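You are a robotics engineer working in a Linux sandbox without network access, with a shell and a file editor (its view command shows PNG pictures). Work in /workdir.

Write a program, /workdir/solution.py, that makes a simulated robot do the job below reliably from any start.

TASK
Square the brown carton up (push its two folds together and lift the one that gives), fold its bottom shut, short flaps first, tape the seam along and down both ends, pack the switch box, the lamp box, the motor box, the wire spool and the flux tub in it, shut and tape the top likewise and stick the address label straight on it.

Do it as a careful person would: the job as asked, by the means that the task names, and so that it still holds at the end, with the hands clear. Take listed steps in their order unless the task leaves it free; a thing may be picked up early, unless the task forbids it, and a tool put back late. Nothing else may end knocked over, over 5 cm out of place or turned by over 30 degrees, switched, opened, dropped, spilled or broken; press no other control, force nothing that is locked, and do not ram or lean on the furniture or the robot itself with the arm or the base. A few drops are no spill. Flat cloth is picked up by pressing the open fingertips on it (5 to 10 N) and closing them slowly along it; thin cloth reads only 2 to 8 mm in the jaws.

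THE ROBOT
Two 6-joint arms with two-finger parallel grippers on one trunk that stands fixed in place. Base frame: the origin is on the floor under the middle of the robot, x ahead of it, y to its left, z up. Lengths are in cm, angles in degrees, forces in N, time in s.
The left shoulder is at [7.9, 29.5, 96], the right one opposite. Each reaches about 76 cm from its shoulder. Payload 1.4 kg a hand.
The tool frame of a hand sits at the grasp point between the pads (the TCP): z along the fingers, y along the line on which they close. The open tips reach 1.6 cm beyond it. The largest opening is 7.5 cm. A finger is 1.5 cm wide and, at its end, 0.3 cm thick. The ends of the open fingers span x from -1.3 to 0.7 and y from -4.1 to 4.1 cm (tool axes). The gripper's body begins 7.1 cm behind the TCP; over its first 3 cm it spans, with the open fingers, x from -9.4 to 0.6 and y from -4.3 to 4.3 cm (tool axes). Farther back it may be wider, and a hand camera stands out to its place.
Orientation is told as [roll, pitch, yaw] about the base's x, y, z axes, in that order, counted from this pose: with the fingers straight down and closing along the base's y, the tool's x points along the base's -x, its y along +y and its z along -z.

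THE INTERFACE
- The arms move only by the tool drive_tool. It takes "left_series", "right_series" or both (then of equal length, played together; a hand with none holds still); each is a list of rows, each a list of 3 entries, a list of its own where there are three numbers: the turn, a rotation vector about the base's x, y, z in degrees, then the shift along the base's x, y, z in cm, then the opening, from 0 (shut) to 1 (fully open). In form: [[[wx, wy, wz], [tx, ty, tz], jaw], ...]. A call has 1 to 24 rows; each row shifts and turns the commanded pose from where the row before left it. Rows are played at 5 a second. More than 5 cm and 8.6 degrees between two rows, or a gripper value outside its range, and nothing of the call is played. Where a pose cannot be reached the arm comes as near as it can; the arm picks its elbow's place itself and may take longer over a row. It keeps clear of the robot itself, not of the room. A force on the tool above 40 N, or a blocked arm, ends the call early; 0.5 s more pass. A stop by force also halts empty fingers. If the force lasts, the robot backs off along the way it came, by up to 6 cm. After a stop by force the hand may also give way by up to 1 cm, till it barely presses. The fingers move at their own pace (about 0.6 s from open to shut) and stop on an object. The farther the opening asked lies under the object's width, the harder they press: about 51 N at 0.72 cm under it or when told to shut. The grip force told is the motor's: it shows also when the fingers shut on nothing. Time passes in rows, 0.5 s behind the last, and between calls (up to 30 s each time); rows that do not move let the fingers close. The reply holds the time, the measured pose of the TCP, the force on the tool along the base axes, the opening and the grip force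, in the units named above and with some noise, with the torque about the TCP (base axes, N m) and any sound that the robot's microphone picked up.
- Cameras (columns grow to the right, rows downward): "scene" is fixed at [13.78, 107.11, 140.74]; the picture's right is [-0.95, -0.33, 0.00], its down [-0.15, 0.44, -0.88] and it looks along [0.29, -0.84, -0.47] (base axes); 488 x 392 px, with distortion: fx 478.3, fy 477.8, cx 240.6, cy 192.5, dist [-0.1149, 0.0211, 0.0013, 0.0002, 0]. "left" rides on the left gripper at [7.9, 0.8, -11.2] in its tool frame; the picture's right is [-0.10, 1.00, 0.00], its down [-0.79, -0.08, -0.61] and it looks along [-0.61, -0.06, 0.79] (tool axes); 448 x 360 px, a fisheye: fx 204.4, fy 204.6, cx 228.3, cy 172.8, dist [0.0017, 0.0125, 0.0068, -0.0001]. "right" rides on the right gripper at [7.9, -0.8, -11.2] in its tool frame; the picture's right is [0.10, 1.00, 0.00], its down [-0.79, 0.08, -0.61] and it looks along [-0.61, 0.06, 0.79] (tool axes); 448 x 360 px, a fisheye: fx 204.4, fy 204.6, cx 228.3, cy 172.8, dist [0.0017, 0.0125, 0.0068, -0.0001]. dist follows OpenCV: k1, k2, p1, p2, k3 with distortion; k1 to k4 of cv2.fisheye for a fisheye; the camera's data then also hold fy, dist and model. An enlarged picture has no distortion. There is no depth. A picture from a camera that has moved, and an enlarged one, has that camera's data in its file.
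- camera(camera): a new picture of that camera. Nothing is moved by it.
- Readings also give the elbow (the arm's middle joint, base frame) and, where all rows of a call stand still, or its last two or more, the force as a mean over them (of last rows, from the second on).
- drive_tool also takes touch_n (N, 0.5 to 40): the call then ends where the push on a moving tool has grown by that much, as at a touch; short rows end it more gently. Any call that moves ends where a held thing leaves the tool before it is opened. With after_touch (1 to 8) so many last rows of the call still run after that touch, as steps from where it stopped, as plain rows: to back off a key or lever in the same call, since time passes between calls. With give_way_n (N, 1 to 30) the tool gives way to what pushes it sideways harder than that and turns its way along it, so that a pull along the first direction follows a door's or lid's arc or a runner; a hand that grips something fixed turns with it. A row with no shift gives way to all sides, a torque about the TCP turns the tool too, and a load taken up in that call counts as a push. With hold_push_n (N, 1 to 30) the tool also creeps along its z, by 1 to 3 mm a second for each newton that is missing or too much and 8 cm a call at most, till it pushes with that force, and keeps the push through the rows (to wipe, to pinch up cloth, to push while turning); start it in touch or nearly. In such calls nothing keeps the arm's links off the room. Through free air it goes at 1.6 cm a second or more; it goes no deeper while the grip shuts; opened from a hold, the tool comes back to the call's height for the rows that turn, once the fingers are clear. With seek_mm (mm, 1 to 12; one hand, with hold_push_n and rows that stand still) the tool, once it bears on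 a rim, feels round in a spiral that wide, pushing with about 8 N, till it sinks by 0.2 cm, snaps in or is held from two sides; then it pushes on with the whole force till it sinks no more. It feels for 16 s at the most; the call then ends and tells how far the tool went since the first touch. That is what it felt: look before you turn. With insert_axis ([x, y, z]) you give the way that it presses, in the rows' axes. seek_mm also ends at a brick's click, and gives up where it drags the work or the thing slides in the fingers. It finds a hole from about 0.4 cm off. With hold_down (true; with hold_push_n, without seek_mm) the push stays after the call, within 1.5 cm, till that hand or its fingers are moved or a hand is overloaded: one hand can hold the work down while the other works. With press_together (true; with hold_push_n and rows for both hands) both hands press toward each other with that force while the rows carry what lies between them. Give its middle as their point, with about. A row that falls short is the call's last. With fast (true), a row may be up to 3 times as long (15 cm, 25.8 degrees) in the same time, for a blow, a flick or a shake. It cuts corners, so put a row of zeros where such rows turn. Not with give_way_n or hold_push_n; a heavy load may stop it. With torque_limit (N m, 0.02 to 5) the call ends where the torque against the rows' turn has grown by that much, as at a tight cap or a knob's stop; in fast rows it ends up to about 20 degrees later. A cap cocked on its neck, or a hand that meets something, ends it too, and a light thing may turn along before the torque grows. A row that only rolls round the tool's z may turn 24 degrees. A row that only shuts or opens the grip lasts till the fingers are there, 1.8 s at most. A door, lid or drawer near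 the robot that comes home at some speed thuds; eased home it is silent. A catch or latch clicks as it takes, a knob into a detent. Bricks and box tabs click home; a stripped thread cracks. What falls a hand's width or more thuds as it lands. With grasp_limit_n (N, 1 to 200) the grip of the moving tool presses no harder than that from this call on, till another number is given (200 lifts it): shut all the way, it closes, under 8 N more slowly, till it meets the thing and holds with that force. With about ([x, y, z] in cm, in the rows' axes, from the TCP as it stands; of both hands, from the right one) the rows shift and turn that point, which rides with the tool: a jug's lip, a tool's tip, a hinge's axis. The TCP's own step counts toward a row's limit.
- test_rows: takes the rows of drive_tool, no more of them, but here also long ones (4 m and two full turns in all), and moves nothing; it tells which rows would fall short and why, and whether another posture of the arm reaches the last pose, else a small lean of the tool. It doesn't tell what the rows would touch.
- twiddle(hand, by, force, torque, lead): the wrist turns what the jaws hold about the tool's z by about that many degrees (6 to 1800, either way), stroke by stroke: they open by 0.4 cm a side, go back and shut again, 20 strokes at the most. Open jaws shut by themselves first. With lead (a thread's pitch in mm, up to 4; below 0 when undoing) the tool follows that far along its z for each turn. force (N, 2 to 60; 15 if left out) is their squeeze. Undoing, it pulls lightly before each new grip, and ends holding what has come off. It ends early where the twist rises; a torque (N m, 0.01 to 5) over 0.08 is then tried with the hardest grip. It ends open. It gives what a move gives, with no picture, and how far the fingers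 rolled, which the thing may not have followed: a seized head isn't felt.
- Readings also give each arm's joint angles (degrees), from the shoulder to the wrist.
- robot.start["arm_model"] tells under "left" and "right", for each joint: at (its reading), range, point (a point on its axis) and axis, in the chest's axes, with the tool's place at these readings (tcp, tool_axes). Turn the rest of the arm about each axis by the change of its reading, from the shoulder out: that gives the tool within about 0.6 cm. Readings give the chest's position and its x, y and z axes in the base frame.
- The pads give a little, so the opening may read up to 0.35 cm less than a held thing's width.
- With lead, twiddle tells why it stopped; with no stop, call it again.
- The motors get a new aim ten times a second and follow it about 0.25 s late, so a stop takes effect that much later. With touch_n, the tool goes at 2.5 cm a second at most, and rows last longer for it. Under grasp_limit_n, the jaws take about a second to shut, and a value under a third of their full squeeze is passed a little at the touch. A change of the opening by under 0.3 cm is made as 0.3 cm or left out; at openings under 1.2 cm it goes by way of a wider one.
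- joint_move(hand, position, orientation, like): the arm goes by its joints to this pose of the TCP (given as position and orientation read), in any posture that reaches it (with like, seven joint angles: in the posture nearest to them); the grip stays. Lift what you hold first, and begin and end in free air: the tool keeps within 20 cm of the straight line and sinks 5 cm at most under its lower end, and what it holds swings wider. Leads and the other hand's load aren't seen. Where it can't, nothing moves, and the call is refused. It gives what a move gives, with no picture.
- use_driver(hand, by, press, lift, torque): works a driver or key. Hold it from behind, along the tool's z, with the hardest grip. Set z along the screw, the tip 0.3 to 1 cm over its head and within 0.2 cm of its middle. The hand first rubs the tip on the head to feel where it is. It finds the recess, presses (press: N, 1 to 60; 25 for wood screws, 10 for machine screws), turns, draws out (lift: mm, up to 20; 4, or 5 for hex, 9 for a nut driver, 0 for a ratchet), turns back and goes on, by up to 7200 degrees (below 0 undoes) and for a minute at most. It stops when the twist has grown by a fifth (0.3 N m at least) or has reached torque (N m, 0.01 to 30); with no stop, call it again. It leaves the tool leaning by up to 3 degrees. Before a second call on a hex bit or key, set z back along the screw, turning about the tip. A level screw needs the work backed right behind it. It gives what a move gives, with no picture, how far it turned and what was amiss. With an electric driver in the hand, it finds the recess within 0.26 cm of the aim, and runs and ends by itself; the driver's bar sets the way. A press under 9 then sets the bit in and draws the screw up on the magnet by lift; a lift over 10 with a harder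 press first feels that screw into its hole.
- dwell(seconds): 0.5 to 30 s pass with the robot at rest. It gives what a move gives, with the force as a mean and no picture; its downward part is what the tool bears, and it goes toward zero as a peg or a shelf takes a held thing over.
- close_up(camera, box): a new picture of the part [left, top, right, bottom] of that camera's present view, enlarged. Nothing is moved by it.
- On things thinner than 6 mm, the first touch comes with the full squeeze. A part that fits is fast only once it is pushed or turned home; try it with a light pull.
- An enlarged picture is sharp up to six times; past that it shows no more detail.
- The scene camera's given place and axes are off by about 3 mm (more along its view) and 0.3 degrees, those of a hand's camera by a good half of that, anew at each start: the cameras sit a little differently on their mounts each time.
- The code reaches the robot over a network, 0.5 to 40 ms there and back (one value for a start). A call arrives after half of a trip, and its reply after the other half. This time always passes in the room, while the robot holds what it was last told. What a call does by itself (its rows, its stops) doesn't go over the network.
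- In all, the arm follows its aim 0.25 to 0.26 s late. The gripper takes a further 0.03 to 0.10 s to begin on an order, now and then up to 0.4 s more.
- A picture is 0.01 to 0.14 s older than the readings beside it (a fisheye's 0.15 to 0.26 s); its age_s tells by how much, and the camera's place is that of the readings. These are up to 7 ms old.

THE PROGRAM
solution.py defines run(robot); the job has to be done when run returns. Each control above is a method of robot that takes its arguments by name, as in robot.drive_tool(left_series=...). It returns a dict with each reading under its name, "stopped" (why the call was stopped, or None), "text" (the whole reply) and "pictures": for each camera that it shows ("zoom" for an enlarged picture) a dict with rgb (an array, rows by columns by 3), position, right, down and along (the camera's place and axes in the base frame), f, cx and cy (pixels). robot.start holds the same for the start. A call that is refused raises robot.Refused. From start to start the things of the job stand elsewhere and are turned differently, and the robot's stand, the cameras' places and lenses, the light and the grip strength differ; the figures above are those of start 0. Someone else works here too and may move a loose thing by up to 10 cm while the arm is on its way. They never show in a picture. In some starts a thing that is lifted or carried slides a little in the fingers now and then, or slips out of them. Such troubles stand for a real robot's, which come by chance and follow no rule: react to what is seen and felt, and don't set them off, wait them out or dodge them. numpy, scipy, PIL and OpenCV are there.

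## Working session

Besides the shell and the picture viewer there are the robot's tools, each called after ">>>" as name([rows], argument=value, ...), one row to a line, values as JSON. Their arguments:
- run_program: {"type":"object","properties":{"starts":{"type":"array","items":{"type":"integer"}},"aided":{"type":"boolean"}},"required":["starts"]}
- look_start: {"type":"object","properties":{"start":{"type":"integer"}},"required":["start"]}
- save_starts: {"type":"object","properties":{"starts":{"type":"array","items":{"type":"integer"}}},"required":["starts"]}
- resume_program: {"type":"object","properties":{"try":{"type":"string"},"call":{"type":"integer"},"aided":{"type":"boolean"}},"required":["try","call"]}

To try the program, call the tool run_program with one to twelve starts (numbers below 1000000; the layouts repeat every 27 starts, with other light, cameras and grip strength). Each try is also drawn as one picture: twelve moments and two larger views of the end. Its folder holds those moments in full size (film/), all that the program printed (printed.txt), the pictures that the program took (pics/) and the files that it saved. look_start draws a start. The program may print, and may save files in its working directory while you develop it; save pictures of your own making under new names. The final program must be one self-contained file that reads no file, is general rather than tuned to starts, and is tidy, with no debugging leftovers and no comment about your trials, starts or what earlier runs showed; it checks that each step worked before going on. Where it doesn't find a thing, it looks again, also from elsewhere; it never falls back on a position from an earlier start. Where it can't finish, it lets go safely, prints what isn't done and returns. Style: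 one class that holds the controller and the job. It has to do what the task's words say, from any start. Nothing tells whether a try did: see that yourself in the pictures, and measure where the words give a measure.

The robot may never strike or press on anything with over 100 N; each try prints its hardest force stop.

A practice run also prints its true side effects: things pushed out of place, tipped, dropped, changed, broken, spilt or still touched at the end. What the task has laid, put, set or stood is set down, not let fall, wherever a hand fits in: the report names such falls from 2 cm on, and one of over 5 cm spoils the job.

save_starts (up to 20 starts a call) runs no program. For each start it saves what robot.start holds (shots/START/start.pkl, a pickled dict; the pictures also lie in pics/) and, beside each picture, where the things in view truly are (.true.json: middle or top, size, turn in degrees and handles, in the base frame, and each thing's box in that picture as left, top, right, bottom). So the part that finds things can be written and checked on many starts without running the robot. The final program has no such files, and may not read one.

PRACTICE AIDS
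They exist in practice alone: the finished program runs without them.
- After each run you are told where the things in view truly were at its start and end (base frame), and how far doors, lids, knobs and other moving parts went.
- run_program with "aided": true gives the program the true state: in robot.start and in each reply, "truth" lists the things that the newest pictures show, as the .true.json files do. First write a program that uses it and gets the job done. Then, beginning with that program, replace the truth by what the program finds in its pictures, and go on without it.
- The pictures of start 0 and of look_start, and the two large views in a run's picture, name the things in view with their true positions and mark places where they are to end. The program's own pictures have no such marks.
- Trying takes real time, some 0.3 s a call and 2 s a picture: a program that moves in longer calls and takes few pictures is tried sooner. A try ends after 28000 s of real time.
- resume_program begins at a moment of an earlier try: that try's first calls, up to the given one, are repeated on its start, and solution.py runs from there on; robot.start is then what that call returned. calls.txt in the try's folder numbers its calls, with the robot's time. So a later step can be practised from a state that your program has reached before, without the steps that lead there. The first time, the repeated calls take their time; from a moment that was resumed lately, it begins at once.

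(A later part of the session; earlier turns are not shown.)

```bash
cd /workdir; sed -n 420,800p src/g_job.py
```

```text
        found = {hand: self.tip(hand, tips[hand]) for hand in HANDS}
        if abs(norm(found['left'] - found['right']) - 36.3) > 1.2:
            self.drive({hand: [beside(hand, 1.4, .3), beside(hand, 1.4, 5)] for hand in HANDS})
            return False

        def folds(angle):
            a = np.radians(angle)
            return {'left': found['left'], 'right': found['right'] + 15 * (Z * np.sin(a) - along * (1 - np.cos(a)))}

        def pressing(hand, angle, force):
            p = folds(angle)[hand]
            return loaded(hand, tip_pose(p, stance(hand, angle), tips[hand]), (force, p))

        for force, angle in ((8, 0), (20, 0), (20, 6), (20, 10), (18, 15), (16, 22), (14, 30), (11, 45), (9, 60), (7, 75), (5, 90), (4, 102), (5, 112)):
            push = force * unit(folds(angle)['left'] + .3 * Z - folds(angle)['right'])
            self.drive({'left': pressing('left', angle, -push * [1, 1, 0] - Z * (3 + .1 * force)), 'right': pressing('right', angle, push - 2 * Z * (angle == 0))}, .8)
            if angle < 70 and norm(self.tip('left') - self.tip('right')) < norm(folds(angle)['left'] - folds(angle)['right']) - 3.5:
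                self.drive({hand: shifted(self.tool(hand), 3 * Z - 4 * SIDE[hand] * along) for hand in HANDS})
                return False
        self.drive({'left': [tip_pose(self.tip('left') - out * along + up * Z, stance('left', angle))
                             for out, up, angle in ((4, 3, 108), (9, 8, 90), (12, 15, 65))]})
        self.drive({'right': [pressing('right', angle, -5 * Z) for angle in (118, 128, 136, 142)]}, 1.2)
        self.call('dwell', seconds=15)
        self.drive({'right': [pressing('right', angle, 0 * Z) for angle in (135, 120, 105, 95)]}, 1.2)
        self.nudge('right', 7 * along + 3 * Z)
        del self.places['flat carton']
        self.box = carton(*app(K, [-7.3, -5.6, 0])[:2], yaw_of(K), 5, lying=True)
        return True

    def square_up(self):
        for _ in range(3):
            self.slide_flat()
            if self.push_folds():
                return self.measure_carton(doubt=2)
        raise RuntimeError('the carton does not open')

    def stand_up(self):
        """Takes the lying carton by its upper flap and stands it on the working spot."""
        start, depth = rim(self.box), self.box.depth
        middle, yaw = app(start, -5.6 * Z), self.box.numbers[2]
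        pinch = app(inv(start) @ hinges(self.box)[1][F], [0, 0, FLAP - 1.6]) + 5.6 * Z

        def hold(s, slant, lift=0, back=0):
            tilt = 90 * (1 - s)
            z = TABLE + 7.85 * np.sin(np.radians(tilt)) + (depth - 5.6) * np.cos(np.radians(tilt)) + lift
            C = flat(*(middle[:2] + s * (self.spot[:2] - middle[:2])), yaw + s * (self.spot[2] - yaw), z) @ turn(0, tilt)
            axes = spin(0, -22 * (1 - s)) @ zy(spin(1, -slant) @ -Z, Y)
            return C @ pose(pinch - back * axes[:, 2], axes)

        slants = np.arange(15, 61, 5)
        Q, margin = self.reach('left', np.array([[hold(0, a, 0, 5)] + [hold(s, a, 2 * s) for s in (0, .3, .6, 1)] for a in slants]))
        gap = clearance('left', Q, hand_balls('left', 5), BODY + self.fixed + self.things()).min(1)
        slant = slants[np.argmax(np.minimum(margin.min(1), 15) + 3 * np.minimum(gap, 2) - np.abs(slants - 35) / 10)]
        self.retire('right')
        self.travel('left', hold(0, slant, 0, 5), .7)
        self.arrive('left', hold(0, slant))
        self.grip('left', 0, grasp_limit_n=200)
        self.drive({'left': [hold(s, slant, 2.5 * s) for s in np.linspace(0, 1, 13)[1:]]})
        self.drive({'left': hold(1, slant)}, .7, 1)
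        self.grip('left', .5)
        self.drive({'left': hold(1, slant, 0, 5)})
        self.box = carton(*self.spot, self.box.numbers[3], depth=depth)
        self.measure_carton()

    def true_up(self):
        """Takes both long flaps and shears the carton just past square; if it is askew, it collapses between the hands."""
        for _ in range(3):
            skew, axes = self.box.numbers[3], rim(self.box)[:3, :3]
            if -6 < skew < 4:
                return
            flaps = hinges(self.box)[1]
            holds = {hand: pose(app(flaps[k], [along, 0, FLAP - 1.6]), axes @ zy(X - Z, Y)) for hand, k, along in (('left', F, 0), ('right', N, -4.5))}
            for hand in HANDS:
                self.travel(hand, holds[hand] @ pose(-5 * Z), .4)
            for hand in HANDS:
                self.arrive(hand, holds[hand])
                self.grip(hand, 0, grasp_limit_n=30)
            holds = {hand: shifted(self.tool(hand), -SIDE[hand] * 7.67 * np.radians(skew + 4) * axes[:, 0]) for hand in HANDS}
            for hand in HANDS * 2:
                self.arrive(hand, holds[hand], .5)
            for hand in HANDS:
                self.grip(hand, .4)
            self.draw_back()
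            self.box.numbers[3] = -3
            self.measure_carton()

    # ------------------------------------------------------------ flaps

    def on_flaps(self, flaps, stance, radius, out, along=(0, 0)):
        """The contact for lead(): each hand's fingertip on its flap, this far from the hinge and outside the card."""
        S = rim(self.box)

        def contact(hand, angle, out=out, radius=radius):
            k = HANDS.index(hand)
            axes = flap_axes(self.box, flaps[k], angle)
            return tip_pose(app(axes, [along[k], out, radius]), S[:3, :3] @ stance(hand, angle)), axes[:3, :3]
        return contact

    def draw_back(self, far=5):
        self.drive({hand: self.tool(hand) @ pose(-far * Z) for hand in HANDS})

    def fold_short_flaps(self):
        """Folds them in and presses one after the other down into the carton, so that they stay shut."""
        def stance(hand, angle):
            s = np.interp(angle, SHORT_ANGLES, range(3))
            A, B = SHORT_STANCES[hand][min(int(s), 1):][:2]
            return blend(pose(R=A), pose(R=B), s - min(int(s), 1))[:3, :3]

        for _ in range(3):
            start = self.box.numbers[4:6].copy()
            if start.min() > 80:
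                return
            if self.box.depth == OPEN_DEPTH and start.max() < 45:
                self.true_up()
            contact = self.on_flaps((L, R), stance, 5.8, .5)
            for hand, angle in zip(HANDS, start):
                self.travel(hand, contact(hand, angle, 3)[0], 0)
            stages = [start] + [np.maximum(start, a) for a in (-30, -15, 0, 8, 18, 30, 45, 60, 78, 96, 115) if a > start.min()]
            stages += [(115, 135), (115, 150), (115, 162), (115, 162), (115, 120), (135, 120), (150, 120), (162, 120), (162, 120), (120, 115)]
            self.lead(contact, stages, -2 * Y, [-3, -7, -3], [3, 0, 3])
            self.lead(contact, [(120, 115), 60], 0 * Y, 0, 0)
            self.draw_back()
            self.box.numbers[4:6] = 90
            self.measure_carton()
        if self.box.numbers[4:6].min() < 70:
            raise RuntimeError('the short flaps do not stay shut')

    def fold_long_flaps(self):
        contact = self.on_flaps((F, N), lambda hand, angle: LONG_STANCES[hand], 6, .5, (-2, -1))
        for _ in range(3):
            start = self.box.numbers[[4 + F, 4 + N]]
            for hand, angle in zip(HANDS, start):
                self.travel(hand, contact(hand, angle, 2.5)[0], 0)
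            self.lead(contact, [start] + [np.maximum(start, a) for a in (10, 22, 36, 50, 65, 80, 92, 98, 98) if a > start.min()], -2 * Y, [-3, -9, -3], [3, 0, 3])
            self.lead(contact, [96, 60, 30], 0 * Y, 0, 0)
            self.draw_back()
            self.box.numbers[6:] = 50
            self.measure_carton()
            if self.box.numbers[6:].min() > 40:
                return
        raise RuntimeError('the long flaps do not stay folded')

    def spread_short_flaps(self):
        """Bends them outward to make room for the hand."""
        contact = self.on_flaps((L, R), lambda hand, angle: SPREAD_STANCES[hand], 6, -.5)
        for _ in range(3):
            start = self.box.numbers[4:6].copy()
            for hand, angle in zip(HANDS, start):
                self.travel(hand, contact(hand, angle, -2, 9.5)[0], 0)
            self.drive({hand: contact(hand, angle, -1.5)[0] for hand, angle in zip(HANDS, start)})
            self.lead(contact, [start] + [np.minimum(start, a) for a in (0, -10, -22, -36, -52, -68, -85)], 2 * Y, [-3, 0, -3], [3, 7, 3])
            self.drive({hand: [contact(hand, angle, out)[0] for angle, out in ((-60, -.5), (-35, -1), (-20, -2.5))] for hand in HANDS}, 1.5)
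            self.drive({hand: shifted(self.tool(hand), 4 * Z) for hand in HANDS})
            self.box.numbers[4:6] = -40
            self.measure_carton()
            if self.box.numbers[4:6].max() < -25:
                return
        raise RuntimeError('the short flaps do not stay open')

    # ------------------------------------------------------------ taping

    def roll(self, S, way):
        """Rolls the gun through these stations, keeping it on the seam; returns where the roller has got to."""
        drift = 0
        for x, z, lean, along, down in way:
            T = shifted(gun_on_carton(S, x, z, lean), drift * S[:3, 1]) @ self.grasp
            self.drive({'right': self.bearing('right', T, S[:3, :3] @ [along, 0, down])}, .8)
            roller = app(inv(S) @ self.tool('right') @ inv(self.grasp), ROLLER)
            drift = np.clip(drift - .7 * roller[1], -1, 1)
        return roller

    def press_down(self, T, force):
        self.drive({'left': loaded('left', T, (-Z * force, app(T, TIP)))}, 1)

    def tape(self):
        """Holds the long flaps shut with the left hand and rolls the tape up one end, along the seam and down the other."""
        self.take_gun(TAPING_GRASP)
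        S = rim(self.box)
        self.travel('left', S @ tip_pose([-7.5, 0, 7.8], END_HOLD), .9)
        for z, jaw, force in ((4.3, .8, 0), (2.5, .65, 5), (1, .5, 10), (.2, .42, 13)):
            self.jaw['left'] = jaw
            self.press_down(S @ tip_pose([-7.5, 0, z], END_HOLD), force)
        self.box.numbers[4:] = 90
        self.travel('right', gun_on_carton(S, 14.5, -5, -20) @ self.grasp)
        if self.roll(S, TAPE_START)[0] > 10.6:
            self.roll(S, [(8, 2.4, -20, 0, 0), (8.5, 2, -20, 0, 0)])
        self.roll(S, TAPE_FIRST_HALF)
        self.drive({'left': [S @ tip_pose([-8, 0, z], END_HOLD) for z in (0, 3)]}, 1)
        self.travel('left', S @ tip_pose([-1, 6.5, 3], SIDE_HOLD), 0)
        self.press_down(S @ tip_pose([-1, 5.7, .5], SIDE_HOLD), 14)
        self.roll(S, TAPE_SECOND_HALF)
        for lean in (44, 36, 28, 20):
            self.roll(S, [(-12.1, -5.6, lean, 5, 0)])
            if 'snap' in self.now['text']:
                break
        self.roll(S, [(-12.3, -5.6, lean, 0, 0), (-16.5, -5.6, lean, 0, 0)])
        self.drive({'left': [S @ tip_pose(p, SIDE_HOLD) for p in ([-1, 5.7, .5], [-1, 6.2, 3.5])]})
        self.retire('left')
        self.drive({'right': self.bearing('right', gun_on_carton(S, -18, 4, lean) @ self.grasp)}, 2)
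        self.put_gun(self.gun_spot)
        self.measure_carton()
        if self.box.numbers[6:].min() < 80:
            raise RuntimeError('the tape does not hold the flaps')

    # ------------------------------------------------------------ turning the carton over

    def tip_over(self):
        """Tips the carton between two fingertips, and lets its taped end down on the far one."""
        G = flat(*self.box.numbers[:3])
        stances = {hand: G[:3, :3] @ TIP_STANCES[hand] for hand in HANDS}

        def tilted(angle):
            return G @ pose([0, 7.85 - 17.2 * min(angle / 48, 1), 0], spin(0, -angle))

        def pin(hand, angle, gap, force):
            K = tilted(angle)
            out = K[:3, 1] * SIDE[hand]
            p = app(K, [0, 0, 13.3] if hand == 'left' else [0, -15.7, 16.7]) + out * (.3 + gap)
            return loaded(hand, tip_pose(p, stances[hand]), (-out * force, p))

        for hand in HANDS:
            self.travel(hand, pin(hand, 0, 2.5, 0), 0)
        self.drive({hand: [pin(hand, 0, 0, 0)] + [pin(hand, angle, 0, 4 * (angle < 50)) for angle in np.linspace(0, 54, 15)] for hand in HANDS}, 1)
        self.nudge('right', 4 * Z - 4 * G[:3, 1])
        way = []
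        for angle in range(60, 91, 6):
            back = np.interp(angle, [54, 84, 90], [4.5, 2, -1.5])
            p = app(tilted(angle), OPEN_DEPTH * Z) + back * stances['left'][:, 2] - Z * (.8 + .25 * back)
            way.append(tip_pose(np.maximum(p, [-99, -99, TABLE + 1.6]), stances['left']))
        self.drive({'left': way}, .6)
        self.nudge('left', 2 * G[:3, 1] + 7 * Z)
        self.box = carton(*app(G, [0, .3, 0])[:2], self.box.numbers[2], depth=SHUT_DEPTH, lying=True)
        self.measure_carton(doubt=2.5)

    # ------------------------------------------------------------ packing

    def inside(self):
        """The carton's walls and flaps as thick blocks that leave only its inside free."""
        return [box for wall, flap, half in zip(*hinges(self.box), HALF_WALL)
                for box in placed_blocks(wall, [block(-30, 30, -.18, 20, -20, 0)]) + placed_blocks(flap, [block(.5 - half, half - .5, -.18, 10, 0, FLAP)])]

    def plan_pick(self, name):
        """The tool's pose on a thing, the hand's pitch and the width between the fingers."""
        (length, breadth, height), T = SIZES[name], self.places[name]
        yaws = np.arange(-120, 121, 10) if length == breadth else yaw_of(T) + np.arange(0, 360, 90 if length < 6.3 else 180)
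        angles, axes = orientations(yaws, np.arange(-10, 46, 5), np.arange(-20, 21, 5))
        widths = np.where(np.abs(wrap(angles[:, 0] - yaw_of(T), 180)) < 45, breadth, length)
        poses = tip_pose(app(T, Z * (height - PINCH_DEPTH)), axes)
        Q, margin = self.reach('left', np.array([poses, shifted(poses, 5 * Z)]))
        score = np.minimum(margin.min(0), 20) / 15 - 9 * (margin.min(0) < 3) - np.abs(angles[:, 1] - SLOTS[name][2]) / 15 - np.abs(angles[:, 2]) / 8 - (widths > breadth)
        for width in set(widths):
            score[widths == width] += 4 * np.minimum(clearance('left', Q[0, widths == width], hand_balls('left', min(width + 2.2, 7.5)), self.room(name, 'tray')), .6)
        best = score.argmax()
        return poses[best], angles[best, 1], widths[best]

    def plan_place(self, name, pitch, width):
        """The tool's poses from over the carton down to a thing's place in it."""
        (length, breadth, height), S, walls, balls = SIZES[name], rim(self.box), self.inside(), hand_balls('left', width + .8)
        half = np.array([length + breadth - width, width, height]) / 2
        angles, axes = orientations(yaw_of(S) + np.arange(-30, 31, 10) * (1 if length == breadth else .33), pitch + np.arange(-15, 16, 5), np.arange(-8, 9, 4))
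        held = axes @ rpy(0, -pitch, 0).T
        middle = app(S, [*SLOTS[name][:2], .75 - self.box.depth]) + Z * (np.abs(held[:, 2]) @ half)[:, None]
        tips = middle + held[:, :, 2] * (half[2] - PINCH_DEPTH)
        Q, margin = self.reach('left', tip_pose(tips, axes))
        score = np.minimum(margin, 15) / 10 + 3 * np.minimum(clearance('left', Q, balls, walls), 1.3)
        best = np.argmax(score - np.abs(angles - [yaw_of(S), pitch, 0]) @ [.05 * (length > breadth), .067, .067])
        (yaw, pitch, roll), (x, y, z) = angles[best], app(inv(S), tips[best])
        way = [tip_pose(tips[best], axes[best])]
        for up in (3.5, 7, 11, 15, FLAP + 3.5 - z):
            G = grid(x + np.arange(-3, 4) * (up > 4), [y, y * .6 if up > 4 else y], pitch + np.arange(0, 11, 2.5))
            poses = tip_pose(app(S, np.c_[G[:, :2], np.full(len(G), z + up)]), rpy(roll, -G[:, 2], yaw))
            Q, margin = self.reach('left', poses)
            score = np.minimum(margin, 12) / 3 + 2 * np.minimum(clearance('left', Q, balls, walls), 2) - np.maximum(np.abs(G[:, 0]) - 6, 0)
            best = np.argmax(score - np.abs(G - [x, y, pitch]) @ [.15, .1, .03])
            x, y, pitch = G[best]
            way.append(poses[best])
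        return way[::-1]

    def pack(self, name):
        self.retire('right')
        for _ in range(4):
            self.find(name, 'left')
            T, pitch, width = self.plan_pick(name)
            self.travel('left', shifted(T, 6 * Z), min((width + 2.2) / 7.5, 1))
            if not self.still_there(name, 'left'):
                continue
            self.arrive('left', T)
            self.grip('left', 0, grasp_limit_n=20)
            if abs(self.width('left') - width) < .7:
                break
            self.grip('left', min((width + 2.2) / 7.5, 1))
            self.nudge('left', 6 * Z)
        else:
            raise RuntimeError('the %s cannot be grasped' % name)
        self.load['left'] = load_balls(inv(T) @ self.places.pop(name), np.array([[0, 0, SIZES[name][2] / 2, norm(SIZES[name]) / 2 - .8]]))
        self.nudge('left', 6 * Z, 1.5)
        way = self.plan_place(name, pitch, width)
        self.travel('left', way[0])
        self.see('left')
        self.drive({'left': way[1:-1] + [shifted(way[-1], Z)]}, 2)
        self.drive({'left': shifted(way[-1], .1 * Z)}, .5, 1)
        self.grip('left', (width + 1) / 7.5)
        self.load['left'] = NO_LOAD
        self.drive({'left': way[-2::-1]}, 2)
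        self.see('left')

    # ------------------------------------------------------------ the label

    def take_label(self):
        """Peels the label off its feeder by its free end; returns the tool's pose in the frame of that end."""
        G = grid(np.arange(0, 41, 5), np.arange(10, 41, 5), np.arange(-10, 41, 10))
        for _ in range(3):
            K = self.find('label', 'right')
            Q, margin = self.reach('right', np.array([[K @ label_grasp(*g, back) for back in (0, 4)] for g in G]))
            gap = clearance('right', Q, hand_balls('right', 2.6), self.room('label')).min(1)
            slant, pitch, twist = G[np.argmax(np.minimum(margin.min(1), 10) + 3 * np.minimum(gap, 1.5) - np.abs(G - [15, 15, 0]) @ [.05, .08, .08])]
            self.travel('right', K @ label_grasp(slant, pitch, twist, 4), .35)
            self.see('right')
            self.arrive('right', K @ label_grasp(slant, pitch, twist), 1)
            self.grip('right', 0, grasp_limit_n=200)
            T = self.tool('right')
            self.drive({'right': [shifted(T, K[:3, :3] @ shift) for shift in ([-.3, 0, 1], [-1, 0, 2.5], [-2, 0, 4.5], [-4, 0, 7.5])]}, .7)
            grasp = tip_pose(1.5 * X, zy(spin(2, slant + 3) @ X, -Z))
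            self.load['right'] = load_balls(inv(grasp), np.array([(x, 0, -.1 * x, 2.8) for x in (3, 6.5)]))
            return grasp

    def stick_label(self):
        self.retire('left')
        grasp, S = self.take_label(), rim(self.box)

        def held(x, z, tilt):
            return S @ pose([x, -4.3, z], spin(1, tilt)) @ grasp

        self.travel('right', held(-3.5, 9, 30))
        self.look('left', app(held(-3.5, 9, 30) @ inv(grasp), 4.5 * X), 20)
        self.drive({'right': [held(*k) for k in ((-2.8, 6, 30), (-3.2, 5, 30), (-3.8, 3.5, 28), (-4.2, 2, 25), (-4.3, 1.1, 22))]}, .6, 1)
        self.grip('right', .12)
        self.load['right'] = NO_LOAD
        self.drive({'right': [held(-7.3, 1.1, 22)]}, .5)
        self.nudge('right', 4 * Z)
        self.retire('left')
        points = app(S, [[x, -4.3, .3] for x in (3.6, 1.2, -1.2, -3.6)])
        axes = self.upright_fingers('right', points)
        self.travel('right', tip_pose(points[0] + 3 * Z, axes), .3)
        for p in points:
            T = tip_pose(p, axes)
            self.drive({'right': [shifted(T, Z), loaded('right', T, (-8 * Z, p))]}, 1, 2)
            self.drive({'right': shifted(T, 1.5 * Z)}, 1)
        self.nudge('right', 3 * Z)
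        self.measure_carton()

    def make_room_for_gun(self):
        """Pushes the carton off the gun's place, if it stands on it."""
        G, far = flat(*self.box.numbers[:3]), np.arange(0, 18.)
        places, outside = shifted(G, far[:, None] * G[:3, 1]), [block(-10.85, 10.85, -7.85, 7.85, 0, 1)]
        home = placed_blocks(self.gun_home, THINGS['tape gun'].blocks + [block(-9, 3, -6.5, 3, 0, 6)])
        far = far[np.argmin(cramping(places, outside, home + self.things(), 2.5) + .05 * far)]
        if far:
            def pushing(s):
                return G @ tip_pose([0, s - 8.2, 3.5], zy([0, .75, -.66], -X))

            self.travel('right', pushing(-2.5), 1)
            self.drive({'right': [pushing(far + .8), pushing(far - 3)]}, 1)
            self.box.numbers[:2] += far * G[:2, 1]
            self.measure_carton(doubt=1.5)

    # ------------------------------------------------------------ the whole job

    def steps(self):
        shutting = [('folding the short flaps of the %s', self.fold_short_flaps), ('folding the long flaps of the %s', self.fold_long_flaps), ('taping the %s', self.tape)]
        return ([('finding the things', self.survey), ('clearing the gun away', self.clear_gun_away), ('squaring the carton', self.square_up),
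                 ('standing it bottom up', self.stand_up)] + [(text % 'bottom', step) for text, step in shutting]
                + [('tipping it over', self.tip_over), ('standing it upright', self.stand_up), ('opening its top', self.spread_short_flaps)]
                + [('packing the ' + name, lambda name=name: self.pack(name)) for name in SLOTS] + [(text % 'top', step) for text, step in shutting]
                + [('sticking the label on', self.stick_label), ('making room for the gun', self.make_room_for_gun), ('putting the gun back', self.put_gun_back),
                   ('taking the hands away', self.retire)])
```

```bash
cd /workdir; cat src/devrun.py; cat src/c_fit.py; cat t4.py; cat src/lib.py
```

```text
import sys; sys.path.insert(0,'/workdir/src')
from lib import *
import lib, traceback
DEV=dict(truth_carton=True, upto=99, hooks=None)
class Dev(Packer):
    def __init__(s,robot):
        Packer.__init__(s,robot); s.n=0; s.truth={}; s.fresh={}; s.views=[]; s.stage=0; s.cpu=time.process_time(); s.t0=time.time()
        s.startno=int(re.findall(r'start(\d+)',os.getcwd())[-1]); s.logf=open('log.txt','w'); s.quiet=False
        s.note_truth(robot.start)
        if s.now['time_s']>0:
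            fs=sorted(glob.glob('/workdir/runs/*_start%d/state_*.pkl'%s.startno),key=os.path.getmtime)[::-1]; best=None
            for f in fs:
                d=pickle.load(open(f,'rb')); c=abs(d['t']-s.now['time_s'])+sum(norm((d['at'][h]-s.read(h))[:3,3]) for h in HANDS)
                if best is None or c<best[0]-1e-6: best=(c,f,d)
            s.log('resume',best[:2]); s.__dict__.update(best[2]['state'])
            if s.stage==1: s.share_out_bench(); s.log('  spots',s.flat_spot,s.spot,place_of(s.gun_spot))
    def log(s,*a): print('#%d t%.0f'%(s.n,s.now['time_s']),*a,file=s.logf,flush=True)
    def note_truth(s,r):
        if r.get('truth'): s.fresh={t['name']:t for t in r['truth']}; s.truth.update(s.fresh)
    def call(s,control,**kw):
        r=Packer.call(s,control,**kw); s.n+=1; s.note_truth(r)
        extra=[l[:150] for l in r['text'].split('\n') if ('heard' in l.lower() and re.sub('rip|heard|[ ,:]','',l)) or 'out of reach' in l]
        if r['stopped'] or extra: s.log('  !',sys._getframe(1).f_code.co_name,s.where(),r['stopped'],*extra)
        return r
    def where(s):
        return '/'.join(f.name for f in traceback.extract_stack() if f.filename.endswith('g_job.py') and f.name not in('play','drive','call','<lambda>','swing'))
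    def true_box(s):
        t={k.replace('brown carton','').strip():v for k,v in s.fresh.items() if k.startswith('brown carton')}
        w=[180-v['now'] if 'back' in k else v['now'] for k,v in t.items() if k.endswith('wall')]; th=np.radians(w[0] if w else getattr(s,'shear',90)); s.shear=np.degrees(th)
        v=np.array([np.cos(th),-np.sin(th),0])*7.5; mid={'front':-v+Y*.17,'back':v-Y*.17,'left':-X*10.67,'right':X*10.67}; A=[];B=[]
        for k,p in t.items():
            w=k.split()
            if k=='': A.append(mid['front']); B.append(p['centre'])
            elif k.endswith('wall'): A.append(mid[w[0]]); B.append(p['centre'])
            elif k.endswith('flap'): A.append(mid[w[0]]+Z*(5.6 if w[0] in('front','back') else 5.2)*(1 if w[1]=='top' else -1)); B.append(p['pivot'])
        if len(A)<3: return None
        A=np.array(A);B=np.array(B);Rr=Rotation.align_vectors(B-B.mean(0),A-A.mean(0))[0].as_matrix(); C=pose(B.mean(0)-Rr@A.mean(0),Rr)
        S0=rim(s.box) if s.box else flat(0,0,-90)@turn(0,90); lying=abs(C[2,2])<.7; want=S0[:3,2] if s.box and s.box.lying==lying else Z if not lying else -S0[:3,1]
        e=np.sign(C[:3,2]@want); x=C[:3,0]*np.sign(C[:3,0]@S0[:3,0]); z=e*C[:3,2]; S=pose(C[:3,3]+5.6*z,np.column_stack([x,np.cross(z,x),z])); fl=[0]*4; sk=0
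        for k,m in mid.items():
            l=app(inv(S)@C,m); i=(L if l[0]<0 else R) if k in('left','right') else (N if l[1]<0 else F); fl[i]=s.truth.get('brown carton %s %s flap'%(k,'top' if e>0 else 'bottom'),{}).get('now',0)
            if i==F: sk=np.degrees(np.arctan2(l[0],l[1]))
        b=carton(*S[:2,3],yaw_of(S),sk,fl,s.box.depth if s.box else OPEN_DEPTH,lying); b.tilt=norm(rvec(inv(rim(b))@S)); b.dz=S[2,3]-rim(b)[2,3]; return b
    def see(s,hand):
        v=Packer.see(s,hand)
        if s.stage:
            w=SimpleNamespace(**v.__dict__); w.rgb=np.clip(v.rgb/1.3,0,255).astype(np.uint8)
            s.views.append(dict(view=w,where=s.where(),stage=s.stage,n=s.n,truth=dict(s.fresh),box=pickle.loads(pickle.dumps(s.box)),true_box=s.true_box() if s.box else None,tool={h:s.tool(h) for h in HANDS},grasp=s.grasp,places=dict(s.places),width={h:s.width(h) for h in HANDS}))
        return v
    def measure_carton(s,*a,**k):
        exp=s.box.numbers.copy(); r=Packer.measure_carton(s,*a,**k); b=s.true_box()
        if b is None: s.log('  carton',exp.round(1),'->',s.box.numbers.round(1)); return r
        s.log('  carton true',b.numbers.round(1),'tilt %.0f dz %.1f'%(b.tilt,b.dz),'lying' if b.lying else '','off',(s.box.numbers-b.numbers).round(1))
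        if DEV['truth_carton']: s.box=b
        return r
    def find(s,name,hand):
        n=s.n; T=Packer.find(s,name,hand)
        try: E=inv(true_pose(s.truth,name))@T; e='off %s %.1f'%(E[:3,3].round(1),wrap(yaw_of(E),180))
        except KeyError: e=''
        s.log('  found',name,place_of(T).round(1),e,'%.2f'%DEBUG[-1][1]); return T
    def still_there(s,name,hand):
        k=len(DEBUG); r=Packer.still_there(s,name,hand)
        if not r: s.log('  NOT still there',name,DEBUG[k:k+1])
        return r
    def travel(s,hand,T,jaw=None):
        t=time.process_time()
        try: return Packer.travel(s,hand,T,jaw)
        except RuntimeError:
            q,m=s.reach(hand,T); s.log('  travel failed',hand,T[:3,3],q.round(),'margin %.0f'%m,'gaps',clearance(hand,np.array([s.posture(hand),q]),s.balls(hand),s.room(),s.arm(OTHER[hand]))); raise
        finally:
            if time.process_time()-t>3: s.log('  slow travel',s.where(),'%.0fs'%(time.process_time()-t))
    def drive(s,ways,*a,**k):
        for h,w in ways.items():
            q,m=s.reach(h,np.reshape(w,(-1,4,4)))
            if m.min()<0: s.log('  beyond reach',h,s.where(),'%.0f'%m.min(),q[m.argmin()].round())
        r=Packer.drive(s,ways,*a,**k)
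        if DEV['hooks']: DEV['hooks'](s,ways)
        return r
    def roll(s,S,way):
        r=Packer.roll(s,S,way); b=s.true_box(); g=s.fresh.get('blue tape gun')
        s.log('  roll',way[-1][:3],r.round(1),'box',(b.numbers-s.box.numbers)[:3].round(1) if b else '','gun off',(S[:3,:3].T@(g['centre']-(s.tool('right')@inv(s.grasp))[:3,3])).round(1) if g else ''); return r
    def dump(s):
        keep={k:v for k,v in s.__dict__.items() if k not in('robot','now','views','logf','n','cpu','t0','startno')}
        pickle.dump(dict(state=keep,t=s.now['time_s'],at={h:s.read(h) for h in HANDS}),open('state_%02d.pkl'%s.stage,'wb'))
        pickle.dump(s.views,open('views.pkl','wb'))
    def go(s):
        steps=s.steps(); text=''
        try:
            while s.stage<min(len(steps),DEV['upto']):
                text,step=steps[s.stage]; s.log('==',s.stage,text,'real %.0f cpu %.0f'%(time.time()-s.t0,time.process_time()-s.cpu)); step(); s.stage+=1
                if s.stage==1: s.log('  spots',s.flat_spot,s.spot,place_of(s.gun_spot),'edge',s.edge)
                s.dump()
            s.log('== done','real %.0f cpu %.0f'%(time.time()-s.t0,time.process_time()-s.cpu)); print('done')
        except Exception as e:
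            s.log('FAILED',text,traceback.format_exc()[-700:]); print('FAILED',s.stage,repr(e)[:100]); pickle.dump(s.views,open('views.pkl','wb'))

def trace(*names):
    def hook(s,ways):
        w=s.where()
        if not any(n in w for n in names): return
        c=s.fresh.get('brown carton',{}); a=[180-v['now'] if 'back' in k else v['now'] for k,v in s.fresh.items() if k.endswith('wall')]
        s.log('   ',w.split('/')[-1],'wall %.0f'%(a[0] if a else -1),(s.true_box() or s.box).numbers.round(0) if s.box else np.round(c.get('centre',[]),1),*['%s %s lag %s F %s'%(h[0],s.tip(h).round(1),(s.tip(h)-app(np.reshape(ways[h],(-1,4,4))[-1],TIP)).round(1),np.round(s.now[h+'_contact_force'])) for h in ways])
    DEV['hooks']=hook

def trace_tape(zoom=None,zbox=[250,60,440,215]):
    ims=[]
    def hook(s,ways):
        if not s.where().endswith('roll'): return
        S=rim(s.true_box() or s.box); G=inv(S)@s.tool('right')@inv(s.grasp); g=s.fresh.get('blue tape gun'); snd=re.findall(r'heard: (.*)',s.now['text'])
        W=inv(S)@np.reshape(ways['right'],(-1,4,4))[-1]@inv(s.grasp)
        s.log('    roller',app(G,ROLLER).round(1),'aim',app(W,ROLLER).round(1),'lean %.0f side %.0f'%(np.degrees(np.arctan2(G[0,0],-G[2,0])),np.degrees(np.arcsin(G[1,0]))),'gun off',(app(inv(S),g['centre'])-G[:3,3]).round(1) if g else '','true side %.1f tilt %s'%(np.degrees(np.arcsin(unit(np.subtract(g['centre'],g['handles'][0]))@S[:3,1])),g['tilt']) if g else '','F',(S[:3,:3].T@s.now['right_contact_force']).round(),'gap %.1f'%clearance('right',s.posture('right'),s.balls('right'),[],s.arm('left')),snd)
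        if zoom and zoom(app(G,ROLLER)):
            ims.append([s.robot.camera(camera=k)['pictures'][k]['rgb'] for k in HANDS]+[s.robot.close_up(camera='scene',box=zbox)['pictures']['zoom']['rgb']]); pickle.dump(ims,open('tape.pkl','wb'))
    DEV['hooks']=hook


# ---------------------------------------------------------------- fitting outlines to pictures

def slopes(rgb):
    tone = cv2.GaussianBlur(np.log(rgb.astype(np.float32) + 14), (0, 0), .7)
    light = tone.mean(2, keepdims=True)
    tone = light + 2.5 * (tone - light)
    return cv2.Sobel(tone, -1, 1, 0, scale=1 / 8), cv2.Sobel(tone, -1, 0, 1, scale=1 / 8)


def edge_field(gu, gv, free, faint):
    """For each pixel the strength and the doubled angle of the edge through it; strong edges count little more than clear ones."""
    uu, vv, uv = (gu * gu).mean(2), (gv * gv).mean(2), (gu * gv).mean(2)
    return np.dstack([vv - uu, -2 * uv]) * (free / (cv2.GaussianBlur(uu + vv, (0, 0), 1.5) + faint ** 2))[..., None].astype(np.float32)


def edges(view, blur):
    fields = view.__dict__.setdefault('fields', {})
    if 0 not in fields:
        fields[0] = edge_field(*slopes(view.rgb), view.free, .016)
    if blur not in fields:
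        fields[blur] = cv2.GaussianBlur(fields[0], (0, 0), blur) * np.hypot(1, blur / 1.2)
    return fields[blur]


def plan_view(views, box, z, step=.2):
    """What the views together show in a level plane: things at that height come out sharp."""
    P = plan_points(*box, z, step)
    total, gu, gv, colour = 1e-4, 0, 0, 0
    for view in views:
        ray = view.T[:3, 3] - P
        far, uv = norm(ray), project(view, P)
        free = cv2.erode(sample(view.free, uv, cv2.INTER_NEAREST), np.ones((5, 5), np.uint8))
        weight = (free * (far < 65) * (ray[..., 2] / far) ** 2 * (30 / far) ** 2).astype(np.float32)[..., None]
        rgb = sample(view.rgb, uv)
        u, v = slopes(rgb)
        total, gu, gv, colour = total + weight, gu + weight * u, gv + weight * v, colour + weight * rgb
    free = (total[..., 0] > .02).astype(np.uint8)
    return SimpleNamespace(dist='plan', corner=P[0, 0], step=step, rgb=colour / total, free=free,
                           fields={0: edge_field(gu / total, gv / total, free, .012)})


def line(a, b, n):
    """Points along an edge, each with a second one a little further on."""
    a, b = np.asarray(a, float), np.asarray(b, float)
    P = a[..., None, :] + (b - a)[..., None, :] * ((np.arange(n) + .5) / n)[:, None]
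    return np.concatenate([P, P + .1 * unit(b - a)[..., None, :]], -1)


def outline(corners, every=1.0, closed=True):
    corners = np.asarray(corners, float)
    ends = list(zip(corners, np.roll(corners, -1, 0)))[:None if closed else -1]
    return np.vstack([line(a, b, max(1, round(norm(b - a) / every))) for a, b in ends])


def oblong(x0, x1, y0, y1, z, every=1.0):
    return outline([(x0, y0, z), (x1, y0, z), (x1, y1, z), (x0, y1, z)], every)


def circle(x, y, z, radius, n=24):
    R = spin(2, np.arange(n) * 360 / n)
    P = R[:, :, 0] * radius + [x, y, z]
    return np.hstack([P, P + .1 * R[:, :, 1]])


def carried(T, lines):
    return np.concatenate([app(T, lines[..., :3]), app(T, lines[..., 3:])], -1)


def in_sight(view, P, boxes):
    """Which points the view shows, with these boxes in the way."""
    seen = sample(view.free, project(view, P), cv2.INTER_NEAREST) > 0
    if isinstance(view.dist, str):
        return seen
    for T, half in boxes:
        p, eye = app(inv(T), P), app(inv(T), view.T[:3, 3])
        half = np.maximum(half - .12, .02)
        with np.errstate(all='ignore'):
            ends = np.stack([(-half - p) / (eye - p), (half - p) / (eye - p)])
        enter, leave = ends.min(0).max(-1), ends.max(0).min(-1)
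        seen &= (enter > leave) | (leave < .004) | (enter > 1)
    return seen


def agreement(view, lines, blur):
    """How well each point of these outlines lies on a like edge of the view; blur is in cm."""
    uv = project(view, lines[..., :3])
    d = unit(project(view, lines[..., 3:]) - uv + 1e-9)
    pixel = view.step if isinstance(view.dist, str) else norm(lines.reshape(-1, 6)[::7, :3].mean(0) - view.T[:3, 3]) / view.f[0]
    field = sample(edges(view, round(2 * blur / pixel) / 2), uv)
    return field[..., 0] * (d[..., 0] ** 2 - d[..., 1] ** 2) + field[..., 1] * 2 * d[..., 0] * d[..., 1]


def rating(views, model, guesses, blur, seen=None):
    out = []
    for part in np.array_split(guesses, -(-len(guesses) // 2000)):
        lines = model(part)
        if seen is None:
            out.append(np.mean([agreement(v, lines, blur).mean(-1) for v in views], 0))
        else:
            total = sum(agreement(v, lines[:, s], blur).sum(-1) for v, s in zip(views, seen) if s.any())
            out.append(np.zeros(len(part)) + total / (sum(s.sum() for s in seen) + 5))
    return np.concatenate(out)


def fit(views, model, guess, doubt, solids=None, blurs=(.8, .5, .3, .15, 0, 0), pull=.01, tries=300):
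    """The numbers near guess with which model's outlines lie best on the views' edges, and how well they do."""
    rng = np.random.default_rng(0)
    guess, doubt = np.asarray(guess, float), np.asarray(doubt, float)
    best, spread = guess, np.diag(doubt)
    for blur in blurs:
        P = model(best[None])[0, :, :3]
        seen = [in_sight(v, P, solids(best) if solids else []) for v in views]
        guesses = np.vstack([best, best + rng.normal(size=(tries, len(best))) @ spread])
        score = rating(views, model, guesses, blur, seen)
        order = np.argsort(pull * (((guesses - guess) / (doubt + 1e-9)) ** 2).sum(1) - score)
        best, off = guesses[order[0]], guesses[order[:tries // 20]] - guesses[order[0]]
        spread = np.linalg.cholesky(off.T @ off / len(off) + np.diag(doubt / 40 + 1e-9) ** 2).T
    return best, score[order[0]]
import sys; sys.path.insert(0,'src')
from lib import *
D=[d for d in logged(*sys.argv[1:]) if 'carton_views' in d.where]; E=[]; ims=[]
W={4:(L,R),15:(L,R),9:(L,R),5:(N,F),16:(N,F)}
for a,b in zip(D[::2],D[1::2]):
    tb=b.true_box or a.true_box
    if tb is None: continue
    if a.stage==3: a.box.numbers[3]=4.5
    if a.stage==2: a.box.numbers[3]=-2
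    if a.stage in(4,) and 'true_up' not in a.where: a.box.numbers[3]=2
    if a.stage==7: a.box.numbers[3]=-2
    t=time.process_time(); V=[a.view,b.view]; n,s=fit_carton(V,a.box,2.5 if a.box.lying else 1.2,W.get(a.stage,()) if 'true_up' not in a.where else ()); e=n-tb.numbers; E.append([*e,s])
    bad=(np.abs(e)>[.5,.5,1.5,2,6,6,6,6]).any()
    if bad: print(a.run,a.stage,'%.2f'%s,e.round(1),'prior',(a.box.numbers-tb.numbers).round(0),'%.1fs'%(time.process_time()-t))
    if a.stage in(6,17):
        k=len(DEBUG); a.box.numbers=n; print('   tape',a.run,tape_shown(V,a.box),*[np.percentile(x,[5,50]).round(1) for x in DEBUG[k:]])
E=np.array(E); print(len(E),'mean',E.mean(0),'sd',E.std(0),'max',np.abs(E).max(0),'least',E[:,-1].min())
import pickle, json, sys, time, glob, os
for f in sorted(glob.glob('/workdir/src/[a-g]_*.py')): exec(compile(open(f).read(), f, 'exec'))
np.set_printoptions(precision=2, suppress=True, linewidth=220)
STARTS=[0,2,5,6,7,8,9,13,14,21,23,25]
def survey(n):
    log,sc,truth=pickle.load(open('/workdir/runs/076_start%d/cal.pkl'%n,'rb')); V=[]
    for h,q,T,cmd,pic,F in log:
        q=joints(h,T)[0]; v=make_view(pic,h,T,q); P,r=arm_balls(h,q,hand_balls(h,0)); v.free=free_pixels(v,P,r); V.append(v)
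    return V,truth
def sheet(ims,cols,scale=1,name='/workdir/m.png'):
    ims=[cv2.resize(np.ascontiguousarray(i),None,fx=scale,fy=scale,interpolation=cv2.INTER_AREA) for i in ims]; h=max(i.shape[0] for i in ims); w=max(i.shape[1] for i in ims)
    out=np.zeros((h*-(-len(ims)//cols),w*cols,3),np.uint8)
    for k,i in enumerate(ims): out[k//cols*h:k//cols*h+i.shape[0],k%cols*w:k%cols*w+i.shape[1]]=i if i.ndim==3 else i[...,None]
    cv2.imwrite(name,out[...,::-1])
def tag(i,t): i=np.ascontiguousarray(i).copy(); cv2.putText(i,str(t),(3,16),0,.55,(255,255,0),2); return i

def placed(n):
    V,truth=survey(n); place_views(V,pickle.load(open('/workdir/runs/076_start%d/err.pkl'%n,'rb'))); return V,truth
DEBUG=[0]
def balanced(n):
    V,truth=placed(n)
    for h in HANDS:
        own=[v for v in V if v.hand==h]; p=plan_view(own,(35,80,-60,60),74,1.); w=np.median(p.rgb[p.free>0],0)
        for v in own: v.rgb=(v.rgb*(WOOD/w)).astype(np.float32)
    return V,truth
def true_pose(truth,name):
    if name=='flat carton': t=truth['brown carton']; return flat(*t['centre'][:2],t['yaw'])@pose([7.5,0,0])
    t=truth[{'tray':'order tray','tape gun':'blue tape gun','label':'address label'}.get(name,name)]
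    return flat(*t['centre'][:2],t['yaw']+90*(name=='label'),t['foot_top_z'][0] if name in SIZES else 74)
def logged(*runs):
    out=[]
    for r in runs:
        for f in sorted(glob.glob('/workdir/runs/%s/views.pkl'%(r if '_' in r else r+'_start*'))):
            for d in pickle.load(open(f,'rb')):
                d=SimpleNamespace(**d); d.run=f.split('/')[-2]; d.view.pic=d.view.rgb; d.view.rgb=d.view.rgb.astype(np.float32)*1.3; d.view.__dict__.pop('fields',0); out.append(d)
    return out
def shown(v): return np.clip(v.rgb,0,255).astype(np.uint8)
def draw(im,v,P,c=(0,255,0),k=1):
    for u in project(v,P[...,:3].reshape(-1,3))*k+(k-1)/2: cv2.circle(im,tuple(int(round(a)) for a in np.clip(u,-9,9999)),1 if k>1 else 0,c,-1)
    return im
```

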